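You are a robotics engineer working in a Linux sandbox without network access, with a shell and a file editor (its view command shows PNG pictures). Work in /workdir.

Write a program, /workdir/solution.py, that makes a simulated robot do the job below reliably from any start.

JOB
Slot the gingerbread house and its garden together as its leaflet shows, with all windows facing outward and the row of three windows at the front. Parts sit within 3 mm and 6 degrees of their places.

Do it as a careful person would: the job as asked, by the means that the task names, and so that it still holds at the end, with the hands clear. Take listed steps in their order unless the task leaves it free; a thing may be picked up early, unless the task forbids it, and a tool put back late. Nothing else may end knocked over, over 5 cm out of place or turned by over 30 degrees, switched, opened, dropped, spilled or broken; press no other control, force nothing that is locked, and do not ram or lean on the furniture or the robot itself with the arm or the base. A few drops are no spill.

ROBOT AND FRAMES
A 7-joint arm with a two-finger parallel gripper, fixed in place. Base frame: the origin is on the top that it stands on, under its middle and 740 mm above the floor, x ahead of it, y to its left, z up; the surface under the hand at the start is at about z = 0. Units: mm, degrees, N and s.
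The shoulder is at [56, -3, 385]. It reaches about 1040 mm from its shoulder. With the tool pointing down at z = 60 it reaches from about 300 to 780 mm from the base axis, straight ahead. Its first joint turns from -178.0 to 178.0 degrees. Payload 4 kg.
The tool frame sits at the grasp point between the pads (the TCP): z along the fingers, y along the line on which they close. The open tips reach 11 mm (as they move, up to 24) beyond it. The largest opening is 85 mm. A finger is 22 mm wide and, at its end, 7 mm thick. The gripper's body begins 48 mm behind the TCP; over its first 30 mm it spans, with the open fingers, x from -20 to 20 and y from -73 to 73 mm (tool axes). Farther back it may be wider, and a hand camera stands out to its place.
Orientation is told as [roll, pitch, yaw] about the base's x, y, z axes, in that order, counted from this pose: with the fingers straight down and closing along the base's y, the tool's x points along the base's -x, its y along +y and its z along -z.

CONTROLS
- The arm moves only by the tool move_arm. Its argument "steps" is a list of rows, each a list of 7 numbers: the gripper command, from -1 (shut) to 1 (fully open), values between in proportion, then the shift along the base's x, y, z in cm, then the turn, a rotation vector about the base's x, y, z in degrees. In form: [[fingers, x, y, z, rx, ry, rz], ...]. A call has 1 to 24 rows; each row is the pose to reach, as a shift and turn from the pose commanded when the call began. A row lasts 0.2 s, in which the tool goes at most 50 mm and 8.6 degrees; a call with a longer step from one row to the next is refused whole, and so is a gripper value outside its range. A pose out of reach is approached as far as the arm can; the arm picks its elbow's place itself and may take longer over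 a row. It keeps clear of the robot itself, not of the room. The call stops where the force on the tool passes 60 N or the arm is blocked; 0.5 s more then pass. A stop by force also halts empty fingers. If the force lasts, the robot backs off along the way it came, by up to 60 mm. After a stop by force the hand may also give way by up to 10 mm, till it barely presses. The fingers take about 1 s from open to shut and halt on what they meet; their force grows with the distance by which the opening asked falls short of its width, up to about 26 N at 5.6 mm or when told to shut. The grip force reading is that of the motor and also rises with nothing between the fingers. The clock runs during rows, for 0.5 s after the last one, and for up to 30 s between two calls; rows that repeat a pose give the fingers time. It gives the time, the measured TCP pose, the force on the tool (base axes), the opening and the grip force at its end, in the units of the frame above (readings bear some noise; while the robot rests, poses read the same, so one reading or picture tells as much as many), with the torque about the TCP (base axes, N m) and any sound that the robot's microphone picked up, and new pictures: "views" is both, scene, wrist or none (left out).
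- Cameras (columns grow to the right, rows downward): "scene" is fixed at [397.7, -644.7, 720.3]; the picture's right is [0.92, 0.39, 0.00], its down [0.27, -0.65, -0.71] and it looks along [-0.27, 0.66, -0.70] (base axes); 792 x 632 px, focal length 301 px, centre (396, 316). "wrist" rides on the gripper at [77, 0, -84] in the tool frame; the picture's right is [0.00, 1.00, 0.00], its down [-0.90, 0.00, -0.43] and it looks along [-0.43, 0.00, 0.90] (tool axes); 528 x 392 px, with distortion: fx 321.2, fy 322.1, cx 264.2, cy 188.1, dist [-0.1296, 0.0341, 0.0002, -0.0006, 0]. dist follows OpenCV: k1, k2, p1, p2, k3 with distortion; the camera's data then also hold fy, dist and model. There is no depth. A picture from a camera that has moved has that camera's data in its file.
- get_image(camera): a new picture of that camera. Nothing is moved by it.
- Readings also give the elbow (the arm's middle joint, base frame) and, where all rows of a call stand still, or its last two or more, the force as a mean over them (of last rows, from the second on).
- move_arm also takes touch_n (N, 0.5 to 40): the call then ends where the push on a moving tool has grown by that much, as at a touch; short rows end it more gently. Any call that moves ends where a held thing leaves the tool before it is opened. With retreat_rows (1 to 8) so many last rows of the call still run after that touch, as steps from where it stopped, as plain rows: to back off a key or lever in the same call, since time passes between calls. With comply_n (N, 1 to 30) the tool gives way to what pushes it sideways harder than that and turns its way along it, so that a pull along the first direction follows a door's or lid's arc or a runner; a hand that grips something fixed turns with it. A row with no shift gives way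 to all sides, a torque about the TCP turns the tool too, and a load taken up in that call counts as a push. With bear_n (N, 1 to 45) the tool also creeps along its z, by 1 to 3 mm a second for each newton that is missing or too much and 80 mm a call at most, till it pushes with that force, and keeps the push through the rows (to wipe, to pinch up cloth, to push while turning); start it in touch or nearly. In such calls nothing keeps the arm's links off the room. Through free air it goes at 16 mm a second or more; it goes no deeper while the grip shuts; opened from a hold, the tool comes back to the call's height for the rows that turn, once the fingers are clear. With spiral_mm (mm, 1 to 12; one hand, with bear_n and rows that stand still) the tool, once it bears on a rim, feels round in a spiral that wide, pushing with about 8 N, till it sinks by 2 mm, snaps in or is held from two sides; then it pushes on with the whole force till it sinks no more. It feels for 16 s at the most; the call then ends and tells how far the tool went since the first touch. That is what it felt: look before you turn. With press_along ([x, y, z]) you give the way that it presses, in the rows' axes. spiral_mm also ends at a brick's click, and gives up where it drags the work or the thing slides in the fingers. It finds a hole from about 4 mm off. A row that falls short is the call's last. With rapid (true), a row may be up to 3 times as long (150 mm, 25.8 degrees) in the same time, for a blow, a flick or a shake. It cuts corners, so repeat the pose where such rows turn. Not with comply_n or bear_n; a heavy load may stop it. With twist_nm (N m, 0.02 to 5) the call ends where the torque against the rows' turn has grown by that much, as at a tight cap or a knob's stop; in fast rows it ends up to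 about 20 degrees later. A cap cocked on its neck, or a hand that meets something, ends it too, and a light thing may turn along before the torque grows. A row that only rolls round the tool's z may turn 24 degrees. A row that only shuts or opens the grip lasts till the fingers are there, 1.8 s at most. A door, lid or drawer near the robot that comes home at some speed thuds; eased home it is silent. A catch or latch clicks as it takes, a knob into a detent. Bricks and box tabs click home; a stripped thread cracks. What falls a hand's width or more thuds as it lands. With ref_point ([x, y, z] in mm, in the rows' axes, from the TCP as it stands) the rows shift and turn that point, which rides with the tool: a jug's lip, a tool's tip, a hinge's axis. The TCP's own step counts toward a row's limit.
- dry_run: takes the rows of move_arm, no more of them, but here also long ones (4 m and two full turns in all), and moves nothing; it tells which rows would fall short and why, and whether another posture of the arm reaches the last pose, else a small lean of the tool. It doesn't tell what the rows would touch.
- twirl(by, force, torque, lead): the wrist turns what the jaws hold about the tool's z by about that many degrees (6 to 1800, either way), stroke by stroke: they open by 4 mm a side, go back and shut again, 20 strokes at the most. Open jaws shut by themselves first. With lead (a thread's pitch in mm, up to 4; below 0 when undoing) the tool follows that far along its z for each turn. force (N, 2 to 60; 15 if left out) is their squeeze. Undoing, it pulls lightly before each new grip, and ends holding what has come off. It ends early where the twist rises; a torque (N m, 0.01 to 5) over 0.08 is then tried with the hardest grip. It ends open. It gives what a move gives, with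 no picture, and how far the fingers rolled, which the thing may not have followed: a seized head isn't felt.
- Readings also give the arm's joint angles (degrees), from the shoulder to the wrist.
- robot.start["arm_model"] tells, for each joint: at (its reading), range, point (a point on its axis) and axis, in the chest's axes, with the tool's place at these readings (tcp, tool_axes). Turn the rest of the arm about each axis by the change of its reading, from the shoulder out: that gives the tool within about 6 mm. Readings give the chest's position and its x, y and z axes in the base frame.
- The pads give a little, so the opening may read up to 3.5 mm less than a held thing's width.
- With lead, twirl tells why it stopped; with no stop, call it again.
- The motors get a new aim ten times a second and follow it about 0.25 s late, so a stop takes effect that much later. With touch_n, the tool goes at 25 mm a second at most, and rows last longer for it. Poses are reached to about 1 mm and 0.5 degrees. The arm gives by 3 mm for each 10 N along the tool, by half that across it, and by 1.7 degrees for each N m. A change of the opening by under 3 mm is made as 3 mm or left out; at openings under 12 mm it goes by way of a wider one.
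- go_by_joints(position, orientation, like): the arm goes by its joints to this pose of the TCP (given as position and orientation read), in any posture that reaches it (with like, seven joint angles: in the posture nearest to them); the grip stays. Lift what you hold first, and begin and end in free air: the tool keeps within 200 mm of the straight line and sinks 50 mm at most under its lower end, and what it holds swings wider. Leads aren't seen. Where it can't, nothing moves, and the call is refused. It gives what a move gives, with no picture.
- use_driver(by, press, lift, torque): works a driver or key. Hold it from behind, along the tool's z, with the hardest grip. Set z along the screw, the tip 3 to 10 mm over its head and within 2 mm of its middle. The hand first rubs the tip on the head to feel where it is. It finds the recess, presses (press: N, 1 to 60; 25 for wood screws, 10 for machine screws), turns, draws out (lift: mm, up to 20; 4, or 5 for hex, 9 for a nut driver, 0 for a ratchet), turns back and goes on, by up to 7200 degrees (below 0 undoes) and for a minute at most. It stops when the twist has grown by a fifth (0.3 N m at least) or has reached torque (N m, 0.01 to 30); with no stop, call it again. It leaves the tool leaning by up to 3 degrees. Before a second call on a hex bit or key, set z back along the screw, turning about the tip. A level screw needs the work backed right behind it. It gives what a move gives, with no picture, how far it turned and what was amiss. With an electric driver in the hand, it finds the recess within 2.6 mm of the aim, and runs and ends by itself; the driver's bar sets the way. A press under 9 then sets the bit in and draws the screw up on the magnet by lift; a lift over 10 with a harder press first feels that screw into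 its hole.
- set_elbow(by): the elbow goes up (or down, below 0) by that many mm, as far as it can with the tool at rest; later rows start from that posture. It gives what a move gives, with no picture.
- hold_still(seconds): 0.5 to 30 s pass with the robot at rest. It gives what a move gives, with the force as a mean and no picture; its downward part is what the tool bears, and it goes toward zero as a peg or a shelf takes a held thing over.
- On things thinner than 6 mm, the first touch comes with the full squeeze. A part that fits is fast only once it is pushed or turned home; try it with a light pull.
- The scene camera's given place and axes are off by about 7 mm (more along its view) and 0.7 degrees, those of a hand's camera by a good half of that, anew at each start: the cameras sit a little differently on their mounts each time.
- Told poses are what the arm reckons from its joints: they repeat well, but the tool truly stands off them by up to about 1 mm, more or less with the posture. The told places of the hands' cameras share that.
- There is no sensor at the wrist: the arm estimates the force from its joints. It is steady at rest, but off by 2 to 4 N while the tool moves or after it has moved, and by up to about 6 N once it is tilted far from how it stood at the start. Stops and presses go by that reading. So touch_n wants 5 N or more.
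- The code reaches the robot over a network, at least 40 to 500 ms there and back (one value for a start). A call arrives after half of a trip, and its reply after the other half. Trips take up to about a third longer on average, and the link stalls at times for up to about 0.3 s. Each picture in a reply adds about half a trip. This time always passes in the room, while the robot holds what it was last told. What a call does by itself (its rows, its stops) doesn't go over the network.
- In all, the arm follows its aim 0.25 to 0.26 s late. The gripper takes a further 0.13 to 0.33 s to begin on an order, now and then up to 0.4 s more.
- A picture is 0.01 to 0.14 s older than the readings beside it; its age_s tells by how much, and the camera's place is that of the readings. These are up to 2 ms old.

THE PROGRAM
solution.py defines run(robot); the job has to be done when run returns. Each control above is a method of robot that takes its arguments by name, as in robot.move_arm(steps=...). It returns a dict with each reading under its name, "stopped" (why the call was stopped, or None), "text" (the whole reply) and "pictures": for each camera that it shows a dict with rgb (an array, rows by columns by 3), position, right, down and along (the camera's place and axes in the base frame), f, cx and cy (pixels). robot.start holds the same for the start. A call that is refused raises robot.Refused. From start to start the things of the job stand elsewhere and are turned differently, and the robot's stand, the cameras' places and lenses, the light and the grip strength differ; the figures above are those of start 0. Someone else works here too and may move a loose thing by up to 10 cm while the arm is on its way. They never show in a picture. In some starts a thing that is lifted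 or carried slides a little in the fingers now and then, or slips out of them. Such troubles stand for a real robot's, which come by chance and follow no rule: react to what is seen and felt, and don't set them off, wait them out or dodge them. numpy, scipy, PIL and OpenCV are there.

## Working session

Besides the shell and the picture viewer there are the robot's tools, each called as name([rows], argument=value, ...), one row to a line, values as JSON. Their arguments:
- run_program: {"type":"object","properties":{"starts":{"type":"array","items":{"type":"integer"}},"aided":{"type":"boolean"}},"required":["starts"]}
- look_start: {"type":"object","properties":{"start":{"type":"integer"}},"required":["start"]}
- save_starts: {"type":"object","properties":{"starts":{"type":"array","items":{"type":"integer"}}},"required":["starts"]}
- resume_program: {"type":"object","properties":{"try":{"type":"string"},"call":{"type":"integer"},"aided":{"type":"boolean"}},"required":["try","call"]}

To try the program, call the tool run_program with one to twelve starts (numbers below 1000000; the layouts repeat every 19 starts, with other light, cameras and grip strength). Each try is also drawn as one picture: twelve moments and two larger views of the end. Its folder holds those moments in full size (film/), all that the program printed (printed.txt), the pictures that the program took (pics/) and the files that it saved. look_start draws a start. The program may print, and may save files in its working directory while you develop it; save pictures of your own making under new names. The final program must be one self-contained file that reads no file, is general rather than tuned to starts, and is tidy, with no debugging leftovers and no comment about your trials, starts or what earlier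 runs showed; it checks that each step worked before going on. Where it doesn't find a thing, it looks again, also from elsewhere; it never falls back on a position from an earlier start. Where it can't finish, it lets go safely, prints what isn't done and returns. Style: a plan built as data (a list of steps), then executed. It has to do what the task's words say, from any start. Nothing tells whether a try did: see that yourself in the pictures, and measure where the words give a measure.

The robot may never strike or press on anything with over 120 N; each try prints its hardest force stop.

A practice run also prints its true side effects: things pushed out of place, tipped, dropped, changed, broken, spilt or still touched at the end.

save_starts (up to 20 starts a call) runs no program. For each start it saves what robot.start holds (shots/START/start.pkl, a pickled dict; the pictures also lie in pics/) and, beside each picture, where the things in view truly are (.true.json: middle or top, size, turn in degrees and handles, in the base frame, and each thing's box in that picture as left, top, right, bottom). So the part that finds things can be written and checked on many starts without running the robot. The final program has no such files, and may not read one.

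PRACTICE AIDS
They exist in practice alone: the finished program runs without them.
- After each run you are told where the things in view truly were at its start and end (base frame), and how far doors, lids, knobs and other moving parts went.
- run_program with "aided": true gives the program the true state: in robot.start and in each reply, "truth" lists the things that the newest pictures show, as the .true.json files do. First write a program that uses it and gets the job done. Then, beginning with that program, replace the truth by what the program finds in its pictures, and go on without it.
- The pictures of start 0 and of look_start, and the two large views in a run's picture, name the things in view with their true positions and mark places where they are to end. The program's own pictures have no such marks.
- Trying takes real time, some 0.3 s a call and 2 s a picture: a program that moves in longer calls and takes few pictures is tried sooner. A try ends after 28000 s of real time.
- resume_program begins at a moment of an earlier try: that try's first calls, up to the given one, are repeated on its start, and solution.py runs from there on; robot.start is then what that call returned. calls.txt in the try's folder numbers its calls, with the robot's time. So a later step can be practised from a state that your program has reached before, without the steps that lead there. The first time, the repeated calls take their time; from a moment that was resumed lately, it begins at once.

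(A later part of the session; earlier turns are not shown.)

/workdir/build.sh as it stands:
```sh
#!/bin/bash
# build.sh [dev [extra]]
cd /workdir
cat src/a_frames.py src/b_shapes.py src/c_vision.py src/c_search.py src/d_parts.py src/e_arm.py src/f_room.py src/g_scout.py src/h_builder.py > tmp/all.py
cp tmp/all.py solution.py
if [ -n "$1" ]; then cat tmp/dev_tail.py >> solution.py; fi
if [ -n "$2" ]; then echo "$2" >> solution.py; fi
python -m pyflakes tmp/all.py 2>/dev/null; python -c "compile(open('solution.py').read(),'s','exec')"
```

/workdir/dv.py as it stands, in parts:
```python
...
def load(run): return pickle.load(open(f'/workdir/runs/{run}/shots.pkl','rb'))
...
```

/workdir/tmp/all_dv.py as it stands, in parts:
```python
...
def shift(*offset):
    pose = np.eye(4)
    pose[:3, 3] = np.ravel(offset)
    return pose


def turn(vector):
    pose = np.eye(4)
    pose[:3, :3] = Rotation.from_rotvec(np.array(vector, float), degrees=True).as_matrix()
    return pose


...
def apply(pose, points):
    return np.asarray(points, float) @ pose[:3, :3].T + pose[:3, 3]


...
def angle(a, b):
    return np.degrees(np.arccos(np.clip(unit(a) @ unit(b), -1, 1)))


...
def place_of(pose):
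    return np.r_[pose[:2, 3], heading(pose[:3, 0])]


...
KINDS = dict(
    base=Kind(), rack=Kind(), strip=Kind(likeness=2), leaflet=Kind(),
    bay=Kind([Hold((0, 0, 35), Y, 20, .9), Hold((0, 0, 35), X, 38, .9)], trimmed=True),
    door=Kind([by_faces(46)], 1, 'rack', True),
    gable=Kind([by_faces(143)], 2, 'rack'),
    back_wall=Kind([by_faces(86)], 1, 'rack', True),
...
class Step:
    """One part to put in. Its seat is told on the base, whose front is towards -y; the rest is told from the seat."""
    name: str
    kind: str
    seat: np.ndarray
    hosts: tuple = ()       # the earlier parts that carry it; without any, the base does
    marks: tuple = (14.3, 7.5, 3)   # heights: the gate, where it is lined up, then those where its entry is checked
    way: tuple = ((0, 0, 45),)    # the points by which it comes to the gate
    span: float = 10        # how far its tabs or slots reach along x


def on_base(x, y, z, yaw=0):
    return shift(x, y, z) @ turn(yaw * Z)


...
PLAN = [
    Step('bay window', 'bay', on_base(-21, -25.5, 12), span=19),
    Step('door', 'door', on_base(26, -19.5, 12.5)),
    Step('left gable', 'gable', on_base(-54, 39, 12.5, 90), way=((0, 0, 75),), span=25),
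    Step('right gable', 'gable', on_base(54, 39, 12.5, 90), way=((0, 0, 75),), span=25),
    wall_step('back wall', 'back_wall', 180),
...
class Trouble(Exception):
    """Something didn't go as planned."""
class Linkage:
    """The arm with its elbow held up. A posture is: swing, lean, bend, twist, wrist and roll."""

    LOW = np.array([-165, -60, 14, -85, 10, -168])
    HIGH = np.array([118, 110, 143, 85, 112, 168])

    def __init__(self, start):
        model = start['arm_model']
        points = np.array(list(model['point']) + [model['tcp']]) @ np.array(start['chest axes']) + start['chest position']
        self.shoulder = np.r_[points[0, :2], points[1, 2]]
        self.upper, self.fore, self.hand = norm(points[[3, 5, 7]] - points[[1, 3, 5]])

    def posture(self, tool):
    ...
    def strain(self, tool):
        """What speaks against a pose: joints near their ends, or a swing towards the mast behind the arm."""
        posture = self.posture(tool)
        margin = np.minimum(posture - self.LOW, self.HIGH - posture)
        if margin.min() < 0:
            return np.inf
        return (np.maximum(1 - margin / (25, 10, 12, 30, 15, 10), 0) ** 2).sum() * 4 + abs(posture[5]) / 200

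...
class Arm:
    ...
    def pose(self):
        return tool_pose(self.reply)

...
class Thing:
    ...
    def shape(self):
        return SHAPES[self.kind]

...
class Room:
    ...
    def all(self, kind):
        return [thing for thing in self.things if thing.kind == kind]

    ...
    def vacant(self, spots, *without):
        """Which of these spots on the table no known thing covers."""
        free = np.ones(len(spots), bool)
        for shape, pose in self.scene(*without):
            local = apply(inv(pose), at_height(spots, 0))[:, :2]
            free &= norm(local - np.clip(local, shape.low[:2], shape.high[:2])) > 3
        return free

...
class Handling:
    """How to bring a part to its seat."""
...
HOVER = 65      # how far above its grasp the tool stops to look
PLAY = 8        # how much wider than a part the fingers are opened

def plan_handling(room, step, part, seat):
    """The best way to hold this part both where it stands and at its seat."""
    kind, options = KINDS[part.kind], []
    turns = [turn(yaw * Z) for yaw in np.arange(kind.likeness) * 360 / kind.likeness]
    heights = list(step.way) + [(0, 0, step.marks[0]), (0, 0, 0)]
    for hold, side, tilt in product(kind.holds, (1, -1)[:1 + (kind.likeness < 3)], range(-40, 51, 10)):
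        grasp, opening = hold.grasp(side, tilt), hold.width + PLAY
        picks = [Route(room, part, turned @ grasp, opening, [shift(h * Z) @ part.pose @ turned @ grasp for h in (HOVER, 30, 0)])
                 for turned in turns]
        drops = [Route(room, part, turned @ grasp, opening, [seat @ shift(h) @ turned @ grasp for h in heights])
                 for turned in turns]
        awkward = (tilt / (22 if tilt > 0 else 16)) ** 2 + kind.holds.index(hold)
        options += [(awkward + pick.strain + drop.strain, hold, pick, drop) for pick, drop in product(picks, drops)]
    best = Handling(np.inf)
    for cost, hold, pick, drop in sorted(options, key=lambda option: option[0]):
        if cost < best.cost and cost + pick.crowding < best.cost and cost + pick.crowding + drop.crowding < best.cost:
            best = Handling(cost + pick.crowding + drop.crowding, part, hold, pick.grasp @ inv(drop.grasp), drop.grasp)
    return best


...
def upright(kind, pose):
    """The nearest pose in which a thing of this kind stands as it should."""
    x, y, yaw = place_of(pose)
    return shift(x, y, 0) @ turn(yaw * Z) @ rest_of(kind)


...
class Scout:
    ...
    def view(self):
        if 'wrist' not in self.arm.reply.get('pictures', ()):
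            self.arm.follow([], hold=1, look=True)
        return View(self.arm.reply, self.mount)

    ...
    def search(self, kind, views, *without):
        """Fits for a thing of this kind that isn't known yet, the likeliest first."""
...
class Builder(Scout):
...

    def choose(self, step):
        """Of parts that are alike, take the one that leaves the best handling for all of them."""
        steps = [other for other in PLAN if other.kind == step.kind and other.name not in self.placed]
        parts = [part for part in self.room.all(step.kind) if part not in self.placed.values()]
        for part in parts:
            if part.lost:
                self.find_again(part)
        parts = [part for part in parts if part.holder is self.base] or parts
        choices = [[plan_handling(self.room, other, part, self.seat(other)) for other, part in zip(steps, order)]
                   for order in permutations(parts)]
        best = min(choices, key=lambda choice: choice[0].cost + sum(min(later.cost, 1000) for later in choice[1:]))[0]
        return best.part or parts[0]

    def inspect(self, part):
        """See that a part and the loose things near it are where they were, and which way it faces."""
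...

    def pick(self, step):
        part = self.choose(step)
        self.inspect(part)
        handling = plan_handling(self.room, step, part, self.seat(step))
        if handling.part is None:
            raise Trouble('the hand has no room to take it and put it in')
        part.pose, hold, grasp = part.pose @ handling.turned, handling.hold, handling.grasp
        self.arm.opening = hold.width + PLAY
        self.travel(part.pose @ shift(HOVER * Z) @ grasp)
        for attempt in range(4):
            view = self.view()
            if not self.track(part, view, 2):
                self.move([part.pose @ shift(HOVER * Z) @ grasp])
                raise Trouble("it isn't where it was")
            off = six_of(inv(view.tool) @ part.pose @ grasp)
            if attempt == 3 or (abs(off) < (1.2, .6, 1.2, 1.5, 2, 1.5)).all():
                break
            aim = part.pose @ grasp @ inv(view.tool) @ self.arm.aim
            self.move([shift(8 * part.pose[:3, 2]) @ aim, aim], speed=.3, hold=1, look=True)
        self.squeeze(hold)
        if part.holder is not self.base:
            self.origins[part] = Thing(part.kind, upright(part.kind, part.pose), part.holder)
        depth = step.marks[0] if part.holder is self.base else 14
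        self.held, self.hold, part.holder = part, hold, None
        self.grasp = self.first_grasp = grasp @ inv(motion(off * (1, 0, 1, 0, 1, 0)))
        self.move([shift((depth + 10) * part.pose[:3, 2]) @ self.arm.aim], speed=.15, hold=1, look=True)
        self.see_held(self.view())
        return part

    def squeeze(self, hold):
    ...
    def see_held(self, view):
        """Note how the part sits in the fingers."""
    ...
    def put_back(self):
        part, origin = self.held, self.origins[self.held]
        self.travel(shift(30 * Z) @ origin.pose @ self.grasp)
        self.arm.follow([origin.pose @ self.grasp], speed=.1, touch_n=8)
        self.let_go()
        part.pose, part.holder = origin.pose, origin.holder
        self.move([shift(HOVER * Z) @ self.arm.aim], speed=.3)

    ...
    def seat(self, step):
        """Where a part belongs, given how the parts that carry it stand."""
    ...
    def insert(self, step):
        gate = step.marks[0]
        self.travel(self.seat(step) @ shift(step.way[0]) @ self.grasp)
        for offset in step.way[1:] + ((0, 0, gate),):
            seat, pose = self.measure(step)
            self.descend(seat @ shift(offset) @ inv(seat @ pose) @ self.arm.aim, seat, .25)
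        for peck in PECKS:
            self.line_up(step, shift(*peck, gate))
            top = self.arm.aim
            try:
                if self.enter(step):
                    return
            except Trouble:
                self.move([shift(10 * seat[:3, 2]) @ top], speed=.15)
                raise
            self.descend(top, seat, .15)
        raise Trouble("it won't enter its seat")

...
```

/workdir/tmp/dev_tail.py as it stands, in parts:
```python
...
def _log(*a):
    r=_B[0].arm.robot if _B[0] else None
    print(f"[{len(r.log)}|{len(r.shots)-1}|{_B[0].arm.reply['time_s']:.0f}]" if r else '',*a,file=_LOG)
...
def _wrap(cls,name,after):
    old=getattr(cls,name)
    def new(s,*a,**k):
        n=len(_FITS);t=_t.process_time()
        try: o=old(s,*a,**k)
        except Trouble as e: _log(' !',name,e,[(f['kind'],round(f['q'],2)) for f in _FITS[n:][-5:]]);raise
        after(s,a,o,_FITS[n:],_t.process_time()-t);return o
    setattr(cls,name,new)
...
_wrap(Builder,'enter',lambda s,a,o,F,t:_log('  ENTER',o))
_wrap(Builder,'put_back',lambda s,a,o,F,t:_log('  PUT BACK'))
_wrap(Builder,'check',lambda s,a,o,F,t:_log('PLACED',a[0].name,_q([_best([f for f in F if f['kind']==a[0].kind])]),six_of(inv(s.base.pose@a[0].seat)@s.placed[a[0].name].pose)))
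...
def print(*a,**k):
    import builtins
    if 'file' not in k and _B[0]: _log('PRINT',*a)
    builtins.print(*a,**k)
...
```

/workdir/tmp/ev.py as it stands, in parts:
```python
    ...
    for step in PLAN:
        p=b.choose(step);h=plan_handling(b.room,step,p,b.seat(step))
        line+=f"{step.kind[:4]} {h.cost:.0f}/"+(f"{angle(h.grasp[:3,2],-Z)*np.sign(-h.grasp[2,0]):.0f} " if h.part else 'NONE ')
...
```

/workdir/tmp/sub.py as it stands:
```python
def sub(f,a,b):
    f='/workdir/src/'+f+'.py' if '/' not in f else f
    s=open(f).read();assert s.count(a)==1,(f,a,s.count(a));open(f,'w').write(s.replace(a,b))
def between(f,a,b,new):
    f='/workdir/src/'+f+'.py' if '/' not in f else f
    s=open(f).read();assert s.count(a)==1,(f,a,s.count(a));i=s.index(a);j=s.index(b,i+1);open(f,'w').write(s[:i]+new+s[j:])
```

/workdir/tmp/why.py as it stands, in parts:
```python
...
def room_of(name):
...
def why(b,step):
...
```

```bash
cd /workdir && python - <<'E'
exec(open('/workdir/tmp/sub.py').read())
sub('e_arm',"[-165, -60, 14, -85, 10, -168]","[-165, -60, 14, -130, 10, -168]")
sub('e_arm',"[118, 110, 143, 85, 112, 168]","[118, 110, 143, 130, 112, 168]")
sub('e_arm',"(25, 10, 12, 30, 15, 10)","(25, 10, 12, 70, 15, 10)")
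sub('d_parts',"""    span: float = 10        # how far its tabs or slots reach along x
""","""    span: float = 10        # how far its tabs or slots reach along x

    @property
    def approach(self):
        return self.way + ((0, 0, self.marks[0]),)
""")
between('f_room','def plan_handling','    for hold, side, tilt','''def plan_handling(room, part, place, seat, approach=((0, 0, 40),)):
    """The best way to hold a part both at the place where it stands and at its seat."""
    kind, options = KINDS[part.kind], []
    turns = [turn(yaw * Z) for yaw in np.arange(kind.likeness) * 360 / kind.likeness]
''')
sub('f_room',"[shift(h * Z) @ part.pose @ turned @ grasp for h in (HOVER, 30, 0)])","[place @ shift(h * Z) @ turned @ grasp for h in (HOVER, 30, 0)])")
sub('f_room',"[seat @ shift(h) @ turned @ grasp for h in heights])","[seat @ shift(h) @ turned @ grasp for h in approach + (0 * Z,)])")
sub('h_builder',"[[plan_handling(self.room, other, part, self.seat(other)) for other, part","[[self.handling(other, part, part.pose) for other, part")
sub('h_builder',"    def choose(self, step):",'''    def handling(self, step, part, place):
        return plan_handling(self.room, part, place, self.seat(step), step.approach)

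    def choose(self, step):''')
between('h_builder',"    def pick(self, step):","        self.arm.opening = hold.width + PLAY\n        self.travel",'''    def pick(self, step):
        part = self.choose(step)
        self.inspect(part)
        if self.handling(step, part, part.pose).cost == np.inf:
            self.shunt(step, part)
            self.inspect(part)
        self.take(self.handling(step, part, part.pose), step.marks[0] + 10 if part.holder is self.base else 25)
        return part

    def shunt(self, step, part):
        """Set a part down anew, turned or at a place that has come free, since no grasp suits both its place and its seat."""
        places = [part.pose] + [origin.pose for origin in self.origins.values() if origin.holder is part.holder]
        spots = [place @ turn(yaw * Z) for place in places for yaw in range(0, 360, 180 if part.holder else 90)]
        options = [(plan_handling(self.room, part, part.pose, spot), spot) for spot in spots
                   if self.room.vacant(apply(spot, 1.1 * part.shape.cloud)[:, :2], part, part.holder).all()]
        handling, spot = min(options, key=lambda option: option[0].cost + self.handling(step, part, option[1]).cost,
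                             default=(Handling(np.inf), None))
        self.take(handling, 25)
        self.origins[part].pose = upright(part.kind, spot)
        self.put_back()

    def take(self, handling, lift):
        if handling.cost == np.inf:
            raise Trouble('the hand has no room to take it and put it in')
        part, hold, grasp = handling.part, handling.hold, handling.grasp
        part.pose = part.pose @ handling.turned
''')
sub('h_builder',"        depth = step.marks[0] if part.holder is self.base else 14\n","")
sub('h_builder',"shift((depth + 10) * part.pose[:3, 2])","shift(lift * part.pose[:3, 2])")
sub('h_builder',"        self.see_held(self.view())\n        return part\n","        self.see_held(self.view())\n")
sub('h_builder',"step.way[1:] + ((0, 0, gate),)","step.approach[1:]")
sub('h_builder',"        gate = step.marks[0]\n","")
sub('h_builder',"shift(*peck, gate)","shift(*peck, step.marks[0])")
sub('tmp/ev.py',"plan_handling(b.room,step,p,b.seat(step))","b.handling(step,p,p.pose)")
sub('tmp/dev_tail.py',"_wrap(Builder,'put_back'","_wrap(Builder,'shunt',lambda s,a,o,F,t:_log('  SHUNTED',place_of(a[1].pose),t))\n_wrap(Builder,'put_back'")
E
./build.sh dev
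python - <<'E'
exec(open('/workdir/tmp/why.py').read().split("if __name__")[0])
for name in ['016_start3','016_start8']:
    b=room_of(name);line=''
    for step in PLAN:
        p=b.choose(step);h=b.handling(step,p,p.pose)
        line+=f"{step.kind[:4]} {h.cost:.0f}/"+(f"{angle(h.grasp[:3,2],-Z)*np.sign(-h.grasp[2,0]):.0f} " if h.part else 'NONE ')
        if not h.part:
            b.take=lambda h,l:(print('shunt',h.cost),b.origins.update({p:Thing(p.kind,p.pose)}));b.put_back=lambda:print(place_of(b.origins[p].pose),b.handling(step,p,b.origins[p].pose).cost)
            t=time.time();b.shunt(step,p);print(time.time()-t)
        b.origins[p]=Thing(p.kind,p.pose,p.holder);p.pose=b.seat(step);p.holder=b.base;b.placed[step.name]=p
    print(line)
E
```

```text
shunt 1.3035653986901947
[ -17.64  634.76 -132.06] 2.9285215730266496
0.16094255447387695
bay 2/10 door 1/0 gabl 0/0 gabl 1/20 back 1/10 fron 1/0 roof inf/NONE roof 2/0 stac 1/0 stac 1/0 pot 2/-10 pot 2/-10 trun 3/30 crow 4/10 rail 7/10 rail 7/10 pill 2/20 lamp 2/20 
bay 2/-10 door 1/0 gabl 4/40 gabl 1/10 back 1/10 fron 2/0 roof 1/0 roof 1/0 stac 1/10 stac 1/0 pot 2/0 pot 2/-10 trun 6/30 crow 4/20 rail 6/10 rail 6/10 pill 2/20 lamp 0/0 
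```

run_program(starts=[3,4,6,7,8,9,10,11], aided=true)

```text
start 3: the program ran to its end; ended at 1912 s after 1032 calls; force stops 0; side effects: none; picture: runs/019_start3/film.png
truly, at the start (base frame, mm): gingerbread base middle [177.0, 387.0, 12.0], turned 134.0 degrees; gingerbread gable middle [397.0, -13.0, 95.0], turned 145.0 degrees; gingerbread gable middle [269.0, 77.0, 95.0], turned 145.0 degrees; gingerbread front wall middle [453.0, 63.0, 60.0], turned 145.0 degrees; gingerbread back wall middle [323.0, 156.0, 60.0], turned 145.0 degrees; gingerbread roof middle [-17.0, 635.0, 14.0], turned 48.0 degrees; chimney stack middle [50.0, 506.0, 15.0], turned 27.0 degrees; wafer chimney pot middle [48.0, 752.0, 15.0], turned 22.0 degrees; biscuit railing middle [565.0, 186.0, 24.0], turned 145.0 degrees; gingerbread roof middle [-88.0, 454.0, 14.0], turned 133.0 degrees; chimney stack middle [342.0, 462.0, 15.0], turned 10.0 degrees; wafer chimney pot middle [-22.0, 730.0, 15.0], turned 98.0 degrees; biscuit railing middle [483.0, 244.0, 24.0], turned 145.0 degrees; iced biscuit door middle [402.0, 302.0, 39.0], turned 145.0 degrees; gingerbread bay window middle [-67.0, 751.0, 28.0], turned 28.0 degrees; tree trunk biscuit middle [485.0, 151.0, 43.0], turned 145.0 degrees
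truly, at the end (base frame, mm): gingerbread base middle [177.0, 387.0, 12.0], turned 134.0 degrees; gingerbread gable middle [185.0, 321.0, 102.0], turned -136.0 degrees; gingerbread gable middle [110.0, 398.0, 102.0], turned -136.0 degrees; gingerbread front wall middle [182.0, 393.0, 79.0], turned 134.0 degrees; gingerbread back wall middle [113.0, 326.0, 79.0], turned -46.0 degrees; gingerbread roof middle [118.0, 331.0, 161.0], turned -46.0 degrees; chimney stack middle [50.0, 506.0, 15.0], turned 27.0 degrees; wafer chimney pot middle [48.0, 752.0, 15.0], turned 22.0 degrees; biscuit railing middle [260.0, 440.0, 31.0], turned -46.0 degrees; gingerbread roof middle [-88.0, 454.0, 14.0], turned 133.0 degrees; chimney stack middle [342.0, 462.0, 15.0], turned 10.0 degrees; wafer chimney pot middle [-22.0, 730.0, 15.0], turned 98.0 degrees; biscuit railing middle [213.0, 489.0, 31.0], turned 134.0 degrees; iced biscuit door middle [172.0, 419.0, 46.0], turned 134.0 degrees; gingerbread bay window middle [209.0, 390.0, 40.0], turned 134.0 degrees; tree trunk biscuit middle [275.0, 369.0, 50.0], turned 134.0 degrees
door: it has slid in the fingers
front wall: it isn't where it was
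front wall: it isn't where it was
front roof: the arm didn't get there (None)
front roof: the arm didn't get there (None)
front roof: the arm didn't get there (None)
front roof: the arm didn't get there (None)
front roof: the arm didn't get there (None)
SKIP front roof the front roof wouldn't go in
left stack: the arm didn't get there (None)
left stack: the arm didn't get there (None)
left stack: the arm didn't get there (None)
left stack: the arm didn't get there (None)
left stack: the arm didn't get there (None)
SKIP left stack the left stack wouldn't go in
right stack: the arm didn't get there (None)
right stack: the arm didn't get there (None)
right stack: the arm didn't get there (None)
right stack: the arm didn't get there (None)
right stack: the arm didn't get there (None)
SKIP right stack the right stack wouldn't go in
left railing: it doesn't sit in its place
left railing: it doesn't sit in its place
right railing: it has slid in the fingers
right railing: it doesn't sit in its place
right railing: it doesn't sit in its place
pillar box: it doesn't sit in its place
pillar box: it doesn't sit in its place
pillar box: it doesn't sit in its place
pillar box: it doesn't sit in its place
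pillar box: it doesn't sit in its place
SKIP pillar box the pillar box wouldn't go in
lamp post: it has slid in the fingers
lamp post: it has slid in the fingers
lamp post: it has slid in the fingers
lamp post: it isn't where it was
lamp post: it isn't where it was
SKIP lamp post the lamp post wouldn't go in
placed 11 calls 983 pics 410 sim 1911.5 real 2251 cpu 140

start 4: the program ran to its end; ended at 240 s after 133 calls; force stops 0; side effects: none; picture: runs/019_start4/film.png
truly, at the start (base frame, mm): gingerbread base middle [392.0, -131.0, 12.0], turned 45.0 degrees; gingerbread gable middle [8.0, -287.0, 95.0], turned 31.0 degrees; gingerbread gable middle [143.0, -207.0, 95.0], turned 31.0 degrees; gingerbread front wall middle [55.0, -369.0, 60.0], turned 31.0 degrees; gingerbread back wall middle [193.0, -288.0, 60.0], turned 31.0 degrees; gingerbread roof middle [577.0, -56.0, 14.0], turned -43.0 degrees; chimney stack middle [767.0, -8.0, 15.0], turned -157.0 degrees; wafer chimney pot middle [725.0, 165.0, 15.0], turned -77.0 degrees; biscuit railing middle [123.0, -521.0, 24.0], turned 31.0 degrees; gingerbread roof middle [492.0, 130.0, 14.0], turned 29.0 degrees; chimney stack middle [661.0, 13.0, 15.0], turned 134.0 degrees; wafer chimney pot middle [562.0, 332.0, 15.0], turned 119.0 degrees; biscuit railing middle [208.0, -470.0, 24.0], turned 31.0 degrees; iced biscuit door middle [294.0, -419.0, 39.0], turned 31.0 degrees; gingerbread bay window middle [605.0, 45.0, 28.0], turned 89.0 degrees; tree trunk biscuit middle [123.0, -434.0, 43.0], turned 31.0 degrees
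truly, at the end (base frame, mm): gingerbread base middle [392.0, -131.0, 12.0], turned 45.0 degrees; gingerbread gable middle [8.0, -287.0, 95.0], turned 31.0 degrees; gingerbread gable middle [143.0, -207.0, 95.0], turned 31.0 degrees; gingerbread front wall middle [55.0, -369.0, 60.0], turned 31.0 degrees; gingerbread back wall middle [193.0, -288.0, 60.0], turned 31.0 degrees; gingerbread roof middle [577.0, -56.0, 14.0], turned -43.0 degrees; chimney stack middle [767.0, -8.0, 15.0], turned -157.0 degrees; wafer chimney pot middle [725.0, 165.0, 15.0], turned -77.0 degrees; biscuit railing middle [123.0, -521.0, 24.0], turned 31.0 degrees; gingerbread roof middle [492.0, 130.0, 14.0], turned 29.0 degrees; chimney stack middle [661.0, 13.0, 15.0], turned 134.0 degrees; wafer chimney pot middle [562.0, 332.0, 15.0], turned 119.0 degrees; biscuit railing middle [208.0, -470.0, 24.0], turned 31.0 degrees; iced biscuit door middle [294.0, -419.0, 39.0], turned 31.0 degrees; gingerbread bay window middle [605.0, 45.0, 28.0], turned 89.0 degrees; tree trunk biscuit middle [123.0, -434.0, 43.0], turned 31.0 degrees
Not done: bay window, door, left gable, right gable, back wall, front wall, back roof, front roof, left stack, right stack, left pot, right pot, trunk, crown, left railing, right railing, pillar box, lamp post (a gable is nowhere to be seen)
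placed 0 calls 129 pics 38 sim 239.9 real 227 cpu 14

start 6: the program ran to its end; ended at 2832 s after 1349 calls; force stops 0; side effects: none; picture: runs/019_start6/film.png
truly, at the start (base frame, mm): gingerbread base middle [469.0, -59.0, 12.0], turned 38.0 degrees; gingerbread gable middle [73.0, -275.0, 95.0], turned 46.0 degrees; gingerbread gable middle [182.0, -163.0, 95.0], turned 46.0 degrees; gingerbread front wall middle [140.0, -342.0, 60.0], turned 46.0 degrees; gingerbread back wall middle [251.0, -227.0, 60.0], turned 46.0 degrees; gingerbread roof middle [672.0, 137.0, 14.0], turned 41.0 degrees; chimney stack middle [587.0, -193.0, 15.0], turned 115.0 degrees; wafer chimney pot middle [590.0, 372.0, 15.0], turned -40.0 degrees; biscuit railing middle [245.0, -471.0, 24.0], turned 46.0 degrees; gingerbread roof middle [555.0, 221.0, 14.0], turned 38.0 degrees; chimney stack middle [720.0, 70.0, 15.0], turned 66.0 degrees; wafer chimney pot middle [811.0, 31.0, 15.0], turned -172.0 degrees; biscuit railing middle [315.0, -399.0, 24.0], turned 46.0 degrees; iced biscuit door middle [384.0, -327.0, 39.0], turned 46.0 degrees; gingerbread bay window middle [812.0, 231.0, 28.0], turned 176.0 degrees; tree trunk biscuit middle [222.0, -387.0, 43.0], turned 46.0 degrees
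truly, at the end (base frame, mm): gingerbread base middle [469.0, -59.0, 12.0], turned 38.0 degrees; gingerbread gable middle [402.0, -59.0, 102.0], turned 128.0 degrees; gingerbread gable middle [488.0, 6.0, 102.0], turned 128.0 degrees; gingerbread front wall middle [475.0, -64.0, 79.0], turned 38.0 degrees; gingerbread back wall middle [416.0, 12.0, 79.0], turned -142.0 degrees; gingerbread roof middle [420.0, 6.0, 161.0], turned -142.0 degrees; chimney stack middle [487.0, 7.0, 192.0], turned 37.0 degrees; wafer chimney pot middle [487.0, 7.0, 211.0], turned -79.0 degrees; biscuit railing middle [246.0, -472.0, 24.0], turned 46.0 degrees; gingerbread roof middle [470.0, -59.0, 161.0], turned 38.0 degrees; chimney stack middle [402.0, -59.0, 192.0], turned 38.0 degrees; wafer chimney pot middle [402.0, -59.0, 211.0], turned -179.0 degrees; biscuit railing middle [566.0, -106.0, 31.0], turned 38.0 degrees; iced biscuit door middle [501.0, -57.0, 46.0], turned 38.0 degrees; gingerbread bay window middle [468.0, -91.0, 40.0], turned 37.0 degrees; tree trunk biscuit middle [439.0, -155.0, 50.0], turned 38.0 degrees
back roof: it doesn't sit in its place
back roof: it doesn't sit in its place
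left railing: the hand has no room to take it and put it in
left railing: the hand has no room to take it and put it in
left railing: the hand has no room to take it and put it in
left railing: the hand has no room to take it and put it in
left railing: the hand has no room to take it and put it in
SKIP left railing the left railing wouldn't go in
right railing: it has slid in the fingers
right railing: it has slid in the fingers
pillar box: it doesn't sit in its place
pillar box: it doesn't sit in its place
pillar box: it doesn't sit in its place
pillar box: it doesn't sit in its place
pillar box: it doesn't sit in its place
SKIP pillar box the pillar box wouldn't go in
lamp post: it has slid in the fingers
lamp post: it has slid in the fingers
lamp post: it isn't where it was
lamp post: it has slid in the fingers
lamp post: it isn't where it was
SKIP lamp post the lamp post wouldn't go in
placed 15 calls 1347 pics 536 sim 2831.8 real 3248 cpu 217

start 7: the program ran to its end; ended at 2377 s after 1253 calls; force stops 0; side effects: none; picture: runs/019_start7/film.png
truly, at the start (base frame, mm): gingerbread base middle [124.0, 378.0, 12.0], turned 138.0 degrees; gingerbread gable middle [336.0, 43.0, 95.0], turned 135.0 degrees; gingerbread gable middle [226.0, 154.0, 95.0], turned 135.0 degrees; gingerbread front wall middle [405.0, 109.0, 60.0], turned 135.0 degrees; gingerbread back wall middle [292.0, 222.0, 60.0], turned 135.0 degrees; gingerbread roof middle [-52.0, 570.0, 14.0], turned 135.0 degrees; chimney stack middle [326.0, 421.0, 15.0], turned -63.0 degrees; wafer chimney pot middle [-10.0, 666.0, 15.0], turned -108.0 degrees; biscuit railing middle [536.0, 211.0, 24.0], turned 135.0 degrees; gingerbread roof middle [-130.0, 494.0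, 14.0], turned 136.0 degrees; chimney stack middle [-149.0, 704.0, 15.0], turned 122.0 degrees; wafer chimney pot middle [-219.0, 582.0, 15.0], turned -121.0 degrees; biscuit railing middle [466.0, 282.0, 24.0], turned 135.0 degrees; iced biscuit door middle [395.0, 353.0, 39.0], turned 135.0 degrees; gingerbread bay window middle [-6.0, 744.0, 28.0], turned 112.0 degrees; tree trunk biscuit middle [451.0, 190.0, 43.0], turned 135.0 degrees
truly, at the end (base frame, mm): gingerbread base middle [124.0, 378.0, 12.0], turned 138.0 degrees; gingerbread gable middle [136.0, 312.0, 102.0], turned -132.0 degrees; gingerbread gable middle [56.0, 385.0, 102.0], turned -132.0 degrees; gingerbread front wall middle [129.0, 384.0, 79.0], turned 138.0 degrees; gingerbread back wall middle [64.0, 313.0, 79.0], turned -42.0 degrees; gingerbread roof middle [124.0, 379.0, 161.0], turned 138.0 degrees; chimney stack middle [136.0, 313.0, 192.0], turned -42.0 degrees; wafer chimney pot middle [57.0, 384.0, 211.0], turned -99.0 degrees; biscuit railing middle [537.0, 211.0, 24.0], turned 135.0 degrees; gingerbread roof middle [-130.0, 494.0, 14.0], turned 136.0 degrees; chimney stack middle [57.0, 384.0, 192.0], turned 138.0 degrees; wafer chimney pot middle [136.0, 313.0, 211.0], turned -69.0 degrees; biscuit railing middle [471.0, 278.0, 24.0], turned 135.0 degrees; iced biscuit door middle [117.0, 409.0, 46.0], turned 137.0 degrees; gingerbread bay window middle [156.0, 382.0, 40.0], turned 138.0 degrees; tree trunk biscuit middle [223.0, 365.0, 50.0], turned 138.0 degrees
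back wall: the arm didn't get there (None)
back wall: the arm didn't get there (None)
back wall: the arm didn't get there (None)
back wall: the arm didn't get there (None)
back wall: the arm didn't get there (None)
SKIP back wall the back wall wouldn't go in
back roof: the arm didn't get there (None)
back roof: the arm didn't get there (None)
back roof: the arm didn't get there (None)
back roof: the arm didn't get there (None)
back roof: the arm didn't get there (None)
SKIP back roof the back roof wouldn't go in
crown: it doesn't sit in its place
left railing: the hand has no room to take it and put it in
left railing: the hand has no room to take it and put it in
left railing: the hand has no room to take it and put it in
left railing: the hand has no room to take it and put it in
left railing: the hand has no room to take it and put it in
SKIP left railing the left railing wouldn't go in
right railing: it has slid in the fingers
right railing: it has slid in the fingers
right railing: it has slid in the fingers
right railing: it has slid in the fingers
right railing: it has slid in the fingers
SKIP right railing the right railing wouldn't go in
pillar box: it doesn't sit in its place
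pillar box: it doesn't sit in its place
pillar box: it doesn't sit in its place
pillar box: it doesn't sit in its place
lamp post: it has slid in the fingers
lamp post: it has slid in the fingers
lamp post: it has slid in the fingers
lamp post: it isn't where it was
lamp post: it isn't where it was
SKIP lamp post the lamp post wouldn't go in
placed 13 calls 1200 pics 493 sim 2377.1 real 3004 cpu 246

start 8: the program ran to its end; ended at 2963 s after 1356 calls; force stops 0; side effects: none; picture: runs/019_start8/film.png
truly, at the start (base frame, mm): gingerbread base middle [323.0, 290.0, 12.0], turned 82.0 degrees; gingerbread gable middle [283.0, -146.0, 95.0], turned 93.0 degrees; gingerbread gable middle [276.0, 10.0, 95.0], turned 93.0 degrees; gingerbread front wall middle [378.0, -143.0, 60.0], turned 93.0 degrees; gingerbread back wall middle [370.0, 17.0, 60.0], turned 93.0 degrees; gingerbread roof middle [428.0, 563.0, 14.0], turned -176.0 degrees; chimney stack middle [546.0, 250.0, 15.0], turned 33.0 degrees; wafer chimney pot middle [358.0, 463.0, 15.0], turned -4.0 degrees; biscuit railing middle [544.0, -156.0, 24.0], turned 93.0 degrees; gingerbread roof middle [236.0, 551.0, 14.0], turned 73.0 degrees; chimney stack middle [548.0, 471.0, 15.0], turned -171.0 degrees; wafer chimney pot middle [556.0, 591.0, 15.0], turned 154.0 degrees; biscuit railing middle [539.0, -56.0, 24.0], turned 93.0 degrees; iced biscuit door middle [534.0, 44.0, 39.0], turned 93.0 degrees; gingerbread bay window middle [399.0, 674.0, 28.0], turned -34.0 degrees; tree trunk biscuit middle [467.0, -114.0, 43.0], turned 93.0 degrees
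truly, at the end (base frame, mm): gingerbread base middle [323.0, 290.0, 12.0], turned 82.0 degrees; gingerbread gable middle [290.0, 350.0, 102.0], turned 172.0 degrees; gingerbread gable middle [275.0, 243.0, 102.0], turned -8.0 degrees; gingerbread front wall middle [330.0, 290.0, 79.0], turned 82.0 degrees; gingerbread back wall middle [235.0, 303.0, 79.0], turned -98.0 degrees; gingerbread roof middle [242.0, 302.0, 161.0], turned -98.0 degrees; chimney stack middle [275.0, 243.0, 192.0], turned 82.0 degrees; wafer chimney pot middle [275.0, 244.0, 211.0], turned -56.0 degrees; biscuit railing middle [533.0, 73.0, 24.0], turned -87.0 degrees; gingerbread roof middle [323.0, 291.0, 161.0], turned 82.0 degrees; chimney stack middle [290.0, 350.0, 192.0], turned 81.0 degrees; wafer chimney pot middle [290.0, 350.0, 211.0], turned 156.0 degrees; biscuit railing middle [536.0, 9.0, 28.0], turned -87.0 degrees; tree crown biscuit middle [368.0, 202.0, 64.0], turned 171.0 degrees; liquorice lamp post middle [186.0, 704.0, 58.0], turned 84.0 degrees; marzipan post box middle [427.0, 370.0, 38.0], turned 71.0 degrees
bay window: it doesn't sit in its place
front roof: it isn't where it was
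crown: it doesn't sit in its place
left railing: the hand has no room to take it and put it in
left railing: it has slid in the fingers
left railing: it has slid in the fingers
left railing: it has slid in the fingers
left railing: the hand has no room to take it and put it in
SKIP left railing the left railing wouldn't go in
right railing: it isn't where it was
right railing: it isn't where it was
right railing: it isn't where it was
right railing: it isn't where it was
right railing: it isn't where it was
SKIP right railing the right railing wouldn't go in
lamp post: it has slid in the fingers
lamp post: it has slid in the fingers
lamp post: it has slid in the fingers
lamp post: a lamp is nowhere to be seen
lamp post: a lamp is nowhere to be seen
SKIP lamp post the lamp post wouldn't go in
placed 15 calls 1351 pics 476 sim 2962.5 real 3114 cpu 203

start 9: the program ran to its end; ended at 2921 s after 1294 calls; force stops 0; side effects: none; picture: runs/019_start9/film.png
truly, at the start (base frame, mm): gingerbread base middle [381.0, 266.0, 12.0], turned 90.0 degrees; gingerbread gable middle [282.0, -146.0, 95.0], turned 95.0 degrees; gingerbread gable middle [270.0, 10.0, 95.0], turned 95.0 degrees; gingerbread front wall middle [377.0, -140.0, 60.0], turned 95.0 degrees; gingerbread back wall middle [364.0, 19.0, 60.0], turned 95.0 degrees; gingerbread roof middle [357.0, 559.0, 14.0], turned 85.0 degrees; chimney stack middle [542.0, 375.0, 15.0], turned -96.0 degrees; biscuit railing middle [543.0, -147.0, 24.0], turned 95.0 degrees; gingerbread roof middle [209.0, 571.0, 14.0], turned 98.0 degrees; chimney stack middle [545.0, 254.0, 15.0], turned 55.0 degrees; biscuit railing middle [535.0, -48.0, 24.0], turned 95.0 degrees; iced biscuit door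 middle [527.0, 52.0, 39.0], turned 95.0 degrees; gingerbread bay window middle [442.0, 613.0, 28.0], turned -107.0 degrees; tree trunk biscuit middle [465.0, -108.0, 43.0], turned 95.0 degrees; tree crown biscuit middle [456.0, 1.0, 34.0], turned 95.0 degrees; liquorice lamp post middle [209.0, 697.0, 55.0], turned 97.0 degrees
truly, at the end (base frame, mm): gingerbread base middle [381.0, 267.0, 12.0], turned 90.0 degrees; gingerbread gable middle [341.0, 213.0, 102.0], turned -180.0 degrees; gingerbread gable middle [341.0, 320.0, 102.0], turned -180.0 degrees; gingerbread front wall middle [377.0, -140.0, 60.0], turned 94.0 degrees; gingerbread back wall middle [292.0, 266.0, 79.0], turned -90.0 degrees; gingerbread roof middle [300.0, 267.0, 161.0], turned -90.0 degrees; chimney stack middle [342.0, 321.0, 192.0], turned -90.0 degrees; biscuit railing middle [543.0, -147.0, 24.0], turned 95.0 degrees; gingerbread roof middle [383.0, 266.0, 161.0], turned 90.0 degrees; chimney stack middle [342.0, 213.0, 192.0], turned 90.0 degrees; biscuit railing middle [476.0, 315.0, 31.0], turned 90.0 degrees; gingerbread bay window middle [406.0, 246.0, 40.0], turned 90.0 degrees; tree trunk biscuit middle [439.0, 185.0, 50.0], turned 90.0 degrees; tree crown biscuit middle [438.0, 185.0, 64.0], turned 180.0 degrees; liquorice lamp post middle [212.0, 704.0, 55.0], turned 109.0 degrees; marzipan post box middle [473.0, 361.0, 38.0], turned -168.0 degrees
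front wall: it isn't where it was
front wall: it has slid in the fingers
front wall: it has slid in the fingers
front wall: it isn't where it was
front wall: it isn't where it was
SKIP front wall the front wall wouldn't go in
front roof: it isn't where it was
crown: it doesn't sit in its place
crown: it doesn't sit in its place
crown: it doesn't sit in its place
crown: it doesn't sit in its place
crown: it doesn't sit in its place
SKIP crown the crown wouldn't go in
left railing: the hand has no room to take it and put it in
left railing: the hand has no room to take it and put it in
left railing: the hand has no room to take it and put it in
left railing: the hand has no room to take it and put it in
left railing: the hand has no room to take it and put it in
SKIP left railing the left railing wouldn't go in
right railing: it has slid in the fingers
right railing: it has slid in the fingers
right railing: it won't enter its seat
right railing: it has slid in the fingers
pillar box: it doesn't sit in its place
lamp post: it has slid in the fingers
lamp post: it has slid in the fingers
lamp post: it has slid in the fingers
lamp post: it has slid in the fingers
lamp post: it isn't where it was
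SKIP lamp post the lamp post wouldn't go in
placed 14 calls 1294 pics 603 sim 2920.6 real 3790 cpu 256

start 10: the program ran to its end; ended at 2765 s after 1340 calls; force stops 0; side effects: gb lamp is still touched; picture: runs/019_start10/film.png
truly, at the start (base frame, mm): gingerbread base middle [398.0, 271.0, 12.0], turned 98.0 degrees; gingerbread gable middle [257.0, -132.0, 95.0], turned 86.0 degrees; gingerbread gable middle [269.0, 23.0, 95.0], turned 86.0 degrees; gingerbread front wall middle [351.0, -141.0, 60.0], turned 86.0 degrees; gingerbread back wall middle [363.0, 18.0, 60.0], turned 86.0 degrees; gingerbread roof middle [480.0, 620.0, 14.0], turned -94.0 degrees; chimney stack middle [542.0, 471.0, 15.0], turned 65.0 degrees; wafer chimney pot middle [511.0, 737.0, 15.0], turned -79.0 degrees; biscuit railing middle [514.0, -174.0, 24.0], turned 86.0 degrees; gingerbread roof middle [241.0, 551.0, 14.0], turned 94.0 degrees; chimney stack middle [570.0, 683.0, 15.0], turned -96.0 degrees; wafer chimney pot middle [558.0, 598.0, 15.0], turned -38.0 degrees; biscuit railing middle [522.0, -74.0, 24.0], turned 86.0 degrees; iced biscuit door middle [530.0, 25.0, 39.0], turned 86.0 degrees; gingerbread bay window middle [404.0, 500.0, 28.0], turned 114.0 degrees; tree trunk biscuit middle [443.0, -123.0, 43.0], turned 86.0 degrees
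truly, at the end (base frame, mm): gingerbread base middle [398.0, 271.0, 12.0], turned 98.0 degrees; gingerbread gable middle [366.0, 212.0, 102.0], turned -172.0 degrees; gingerbread gable middle [351.0, 319.0, 102.0], turned 8.0 degrees; gingerbread front wall middle [310.0, 259.0, 79.0], turned 98.0 degrees; gingerbread back wall middle [370.0, 16.0, 59.0], turned 86.0 degrees; gingerbread roof middle [399.0, 271.0, 161.0], turned 98.0 degrees; chimney stack middle [366.0, 213.0, 192.0], turned 98.0 degrees; wafer chimney pot middle [367.0, 213.0, 211.0], turned 42.0 degrees; biscuit railing middle [514.0, -174.0, 24.0], turned 86.0 degrees; gingerbread roof middle [317.0, 260.0, 161.0], turned -82.0 degrees; chimney stack middle [351.0, 319.0, 192.0], turned 98.0 degrees; wafer chimney pot middle [351.0, 320.0, 211.0], turned -32.0 degrees; biscuit railing middle [522.0, -60.0, 24.0], turned 86.0 degrees; iced biscuit door middle [412.0, 299.0, 46.0], turned 98.0 degrees; tree trunk biscuit middle [466.0, 198.0, 50.0], turned 98.0 degrees; tree crown biscuit middle [446.0, -75.0, 30.0], turned -93.0 degrees
front wall: it has slid in the fingers
front wall: a front wall is nowhere to be seen
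front wall: a front wall is nowhere to be seen
front wall: a front wall is nowhere to be seen
front wall: a front wall is nowhere to be seen
SKIP front wall the front wall wouldn't go in
crown: it has slid in the fingers
crown: it has slid in the fingers
crown: it isn't where it was
crown: it isn't where it was
crown: it has slid in the fingers
SKIP crown the crown wouldn't go in
left railing: the hand has no room to take it and put it in
left railing: the hand has no room to take it and put it in
left railing: the hand has no room to take it and put it in
left railing: the hand has no room to take it and put it in
left railing: the hand has no room to take it and put it in
SKIP left railing the left railing wouldn't go in
right railing: it has slid in the fingers
right railing: it has slid in the fingers
right railing: it has slid in the fingers
right railing: it has slid in the fingers
right railing: it has slid in the fingers
SKIP right railing the right railing wouldn't go in
pillar box: it doesn't sit in its place
pillar box: it doesn't sit in its place
pillar box: it doesn't sit in its place
pillar box: it doesn't sit in its place
pillar box: it doesn't sit in its place
SKIP pillar box the pillar box wouldn't go in
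lamp post: it has slid in the fingers
SKIP lamp post the arm didn't get there (None)
placed 12 calls 1340 pics 524 sim 2765.2 real 3102 cpu 184

start 11: the program ran to its end; ended at 2434 s after 1297 calls; force stops 0; side effects: none; picture: runs/019_start11/film.png
truly, at the start (base frame, mm): gingerbread base middle [400.0, -132.0, 12.0], turned 52.0 degrees; gingerbread gable middle [-5.0, -341.0, 95.0], turned 42.0 degrees; gingerbread gable middle [111.0, -236.0, 95.0], turned 42.0 degrees; gingerbread front wall middle [58.0, -412.0, 60.0], turned 42.0 degrees; gingerbread back wall middle [176.0, -304.0, 60.0], turned 42.0 degrees; gingerbread roof middle [624.0, 15.0, 14.0], turned -35.0 degrees; chimney stack middle [783.0, 66.0, 15.0], turned 31.0 degrees; wafer chimney pot middle [591.0, 329.0, 15.0], turned -174.0 degrees; biscuit railing middle [154.0, -548.0, 24.0], turned 42.0 degrees; gingerbread roof middle [513.0, 127.0, 14.0], turned 55.0 degrees; chimney stack middle [621.0, -162.0, 15.0], turned -106.0 degrees; wafer chimney pot middle [572.0, -217.0, 15.0], turned 134.0 degrees; biscuit railing middle [228.0, -480.0, 24.0], turned 42.0 degrees; iced biscuit door middle [302.0, -413.0, 39.0], turned 42.0 degrees; gingerbread bay window middle [733.0, -49.0, 28.0], turned -143.0 degrees; tree trunk biscuit middle [137.0, -462.0, 43.0], turned 42.0 degrees
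truly, at the end (base frame, mm): gingerbread base middle [400.0, -132.0, 12.0], turned 52.0 degrees; gingerbread gable middle [336.0, -149.0, 102.0], turned 142.0 degrees; gingerbread gable middle [403.0, -65.0, 102.0], turned 142.0 degrees; gingerbread front wall middle [407.0, -137.0, 79.0], turned 52.0 degrees; gingerbread back wall middle [332.0, -77.0, 79.0], turned -128.0 degrees; gingerbread roof middle [337.0, -82.0, 161.0], turned -128.0 degrees; chimney stack middle [403.0, -65.0, 192.0], turned 52.0 degrees; wafer chimney pot middle [403.0, -65.0, 211.0], turned 130.0 degrees; biscuit railing middle [154.0, -548.0, 24.0], turned 42.0 degrees; gingerbread roof middle [402.0, -133.0, 161.0], turned 52.0 degrees; chimney stack middle [337.0, -149.0, 192.0], turned -128.0 degrees; wafer chimney pot middle [336.0, -150.0, 211.0], turned 143.0 degrees; biscuit railing middle [506.0, -153.0, 31.0], turned -128.0 degrees; liquorice lamp post middle [588.0, 256.0, 67.0], turned 51.0 degrees; marzipan post box middle [531.0, -115.0, 38.0], turned -60.0 degrees; sweet block middle [615.0, 218.0, 9.0], turned 50.0 degrees
bay window: it doesn't sit in its place
bay window: it doesn't sit in its place
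bay window: it doesn't sit in its place
bay window: it doesn't sit in its place
bay window: it doesn't sit in its place
SKIP bay window the bay window wouldn't go in
right stack: it isn't where it was
left railing: the hand has no room to take it and put it in
left railing: the hand has no room to take it and put it in
left railing: the hand has no room to take it and put it in
left railing: the hand has no room to take it and put it in
left railing: the hand has no room to take it and put it in
SKIP left railing the left railing wouldn't go in
right railing: it has slid in the fingers
right railing: it doesn't sit in its place
right railing: it has slid in the fingers
right railing: it has slid in the fingers
right railing: it doesn't sit in its place
SKIP right railing the right railing wouldn't go in
pillar box: it doesn't sit in its place
pillar box: it doesn't sit in its place
pillar box: it doesn't sit in its place
pillar box: it doesn't sit in its place
pillar box: it doesn't sit in its place
SKIP pillar box the pillar box wouldn't go in
lamp post: it has slid in the fingers
lamp post: it has slid in the fingers
lamp post: a lamp is nowhere to be seen
lamp post: a lamp is nowhere to be seen
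lamp post: it has slid in the fingers
SKIP lamp post the lamp post wouldn't go in
placed 13 calls 1294 pics 509 sim 2434.4 real 2893 cpu 239
```

```bash
cd /workdir && cat > tmp/pl.py <<'E'
exec(open('/workdir/dv.py').read())
import re
from collections import defaultdict
D=defaultdict(list)
for r in sorted(glob.glob(f'/workdir/runs/{sys.argv[1]}_*')):
    for l in open(r+'/dev.txt'):
        m=re.search(r'PLACED (.*) \S+?(\d\.\d\d)/\d+ \[(.*)\]',l)
        if m: D[m[1]].append([float(m[2])]+[float(x) for x in m[3].split()])
for k,v in D.items():
    v=np.array(v);print(f'{k:14s}',len(v),'qmin',v[:,0].min(),'mean',v[:,1:].mean(0).round(1),'sd',v[:,1:].std(0).round(1))
E
python tmp/pl.py 019; grep -h -B6 -m1 "didn't get there" runs/019_start3/dev.txt runs/019_start7/dev.txt | cut -c1-170; python - <<'E'
import pickle,re,numpy as np
np.set_printoptions(precision=0,suppress=True,linewidth=200)
for r in('019_start3','019_start7'):
    L=pickle.load(open(f'/workdir/runs/{r}/log.pkl','rb'));l=[l for l in open(f'/workdir/runs/{r}/dev.txt') if "didn't get there" in l][0];n=int(l[1:l.index('|')])
    for i in range(n-6,n+2):
        a,k,o=L[i];print(i,a,np.array(k.get('like',[len(k.get('steps',[]))])),np.array(o['position']),np.array(o['joint angles']),[x for x in o['text'].split('\n') if 'short' in x or 'reach' in x][:1])
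E
```

```text
bay window     6 qmin 0.88 mean [-0.1 -1.8  0.4 -1.4  0.1  0.1] sd [0.2 0.2 0.2 0.4 0.1 0.3]
door           7 qmin 0.9 mean [ 0.2 -0.4  0.1 -0.2 -0.2  0.6] sd [0.2 0.2 0.2 0.3 0.1 0.6]
left gable     7 qmin 0.78 mean [-0.  -0.2 -0.1  0.1 -0.2 -0. ] sd [0.3 0.4 0.5 0.1 0.  0.4]
right gable    7 qmin 0.66 mean [ 0.3 -0.2  0.  -0.2 -0.1  0. ] sd [0.4 0.3 0.6 0.1 0.1 0.3]
back wall      6 qmin 0.84 mean [-0.4 -0.2  0.3 -0.3 -0.   0.1] sd [0.6 0.6 0.4 0.2 0.3 0.3]
back roof      6 qmin 0.8 mean [-0.2 -0.7  0.9 -0.6 -0.1 -0.1] sd [0.4 0.3 0.3 0.5 0.2 0.1]
front roof     6 qmin 0.86 mean [ 0.1 -0.8  1.1 -1.1  0.2 -0.1] sd [0.6 0.2 0.4 0.1 0.1 0. ]
left stack     6 qmin 0.76 mean [ 0.8  0.6 -0.1  1.2 -0.3  0. ] sd [0.3 0.5 0.1 0.3 0.3 0.2]
right stack    6 qmin 0.71 mean [ 0.4  0.7 -0.   1.   0.1  0.1] sd [0.4 0.6 0.2 0.3 0.3 0.3]
left pot       6 qmin 0.89 mean [ 0.5 -0.2 -0.1 -0.   0.1 -0.1] sd [0.2 0.7 0.2 0.3 0.6 0.1]
right pot      6 qmin 0.76 mean [ 0.4  0.1 -0.1 -0.2  0.1  0. ] sd [0.6 0.4 0.1 0.3 0.6 0.1]
trunk          7 qmin 0.8 mean [-0.3  0.8 -0.9  0.1  0.1  0.1] sd [0.2 0.3 0.2 0.1 0.2 0.2]
front wall     5 qmin 0.63 mean [0.5 0.3 0.6 0.5 0.  0. ] sd [0.3 0.6 0.3 0.3 0.1 0.1]
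crown          5 qmin 0.82 mean [ 0.1 -1.1  0.5 -0.8 -0.1  0.7] sd [0.2 0.3 0.4 0.2 0.3 0.5]
left railing   1 qmin 0.89 mean [-0.2 -0.8  0.9 -0.2 -0.6 -0.7] sd [0. 0. 0. 0. 0. 0.]
right railing  3 qmin 0.79 mean [ 0.4 -1.4  0.9 -0.9 -0.4  0.1] sd [0.2 0.1 0.2 0.2 0.3 0.1]
pillar box     3 qmin 0.96 mean [ 0.2 -1.4  1.1 -0.9 -0.1 -0.6] sd [0.2 0.1 0.2 0.1 0.2 0.2]
[376|154|790]   ENTER True
[382|155|812]   seat base0.89/298 gable0.69/70 gable0.77/57 off  hosts [-0.65 -0.01  0.29 -0.07]
[382|155|812] PLACED back roof roof0.83/264 [-1.05 -0.76  0.48 -1.03 -0.54  0.09]
[382|155|812] choose front roof [-88.89 452.14 133.12] 0.0s
[383|155|813]   refused go_by_joints it found no way there; nothing moved
[384|155|814]   refused go_by_joints it found no way there; nothing moved
[385|155|815] PRINT front roof: the arm didn't get there (None)
--
[212|86|416]   held back_0.91/98 [-0.56 -0.55  0.33 -0.57  0.18  0.2 ] F 5.1 h 18.8 Wz -0.5
[213|87|418]   held back_0.87/90 [-0.4  -0.46  0.34 -0.46  0.09  0.07] F 5.2 h 2.4 Wz -0.6
[214|88|419]   held back_0.85/89 [-0.32 -0.4   0.36 -0.42  0.03  0.01] F 5.1 h -0.1 Wz 0.0
[214|88|419]   ENTER True
[217|88|425]   refused go_by_joints it found no way there; nothing moved
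[218|88|429]   refused go_by_joints it found no way there; nothing moved
[219|88|430]  ! check the arm didn't get there (None) []
379 go_by_joints [100.  -2.   0. 135.  28.  40.  21.] [102. 286. 304.] [ 89.  -2. -10. 134.  27.  39.  22.] []
380 go_by_joints [101. -18.   0. 129.  10.  58. 139.] [ 65. 228. 373.] [100. -19.   0. 129.  10.  58. 139.] []
381 move_arm [2] [ 65. 228. 373.] [100. -18.   0. 129.  10.  58. 139.] []
382 move_arm [1] [ 65. 228. 373.] [100. -19.   0. 129.  10.  58. 139.] []
383 move_arm [20] [ 63. 234. 374.] [ 99. -17.  -1. 128.   9.  58. 136.] ["out of reach, approached as far as the arm can: row 2 (row 2: the arm would meet the robot's body; short by 7.0 mm and 5.0 degrees)"]
384 move_arm [20] [ 62. 234. 374.] [ 99. -17.  -1. 128.   9.  58. 136.] ["out of reach, approached as far as the arm can: row 1 (row 1: the arm would meet the robot's body; short by 7.0 mm and 4.0 degrees)"]
385 move_arm [1] [ 62. 234. 374.] [ 99. -17.  -1. 128.   9.  58. 136.] []
386 move_arm [20] [ 62. 234. 374.] [ 99. -17.  -1. 128.   9.  58. 136.] ["out of reach, approached as far as the arm can: row 1 (row 1: the arm would meet the robot's body; short by 7.0 mm and 4.0 degrees)"]
213 move_arm [2] [ 60. 316. 136.] [ 85.  36. -16. 124.  30.  33.  12.] []
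214 move_arm [4] [ 60. 316. 136.] [ 85.  36. -16. 124.  30.  33.  12.] []
215 move_arm [11] [ 55. 310. 276.] [ 77.  18. -26. 116.  16.  58.  25.] []
216 move_arm [1] [ 55. 310. 276.] [ 77.  18. -26. 116.  16.  58.  25.] []
217 move_arm [20] [ 20. 264. 302.] [ 62.   4. -44. 125.  10.  52. 101.] ["out of reach, approached as far as the arm can: row 18 (row 18: the arm would meet the robot's body; short by 5.0 mm and 6.0 degrees)"]
218 move_arm [4] [ 20. 264. 302.] [ 62.   4. -44. 125.  10.  52. 101.] ["out of reach, approached as far as the arm can: row 1 (row 1: the arm would meet the robot's body; short by 3.0 mm and 4.0 degrees)"]
219 move_arm [1] [ 20. 264. 302.] [ 62.   4. -44. 125.  10.  52. 101.] []
220 go_by_joints [ 77.  24.   0.  99.  -5.  66. -27.] [125. 384. 298.] [ 75.  23.  -3.  99.  -4.  66. -28.] []
```

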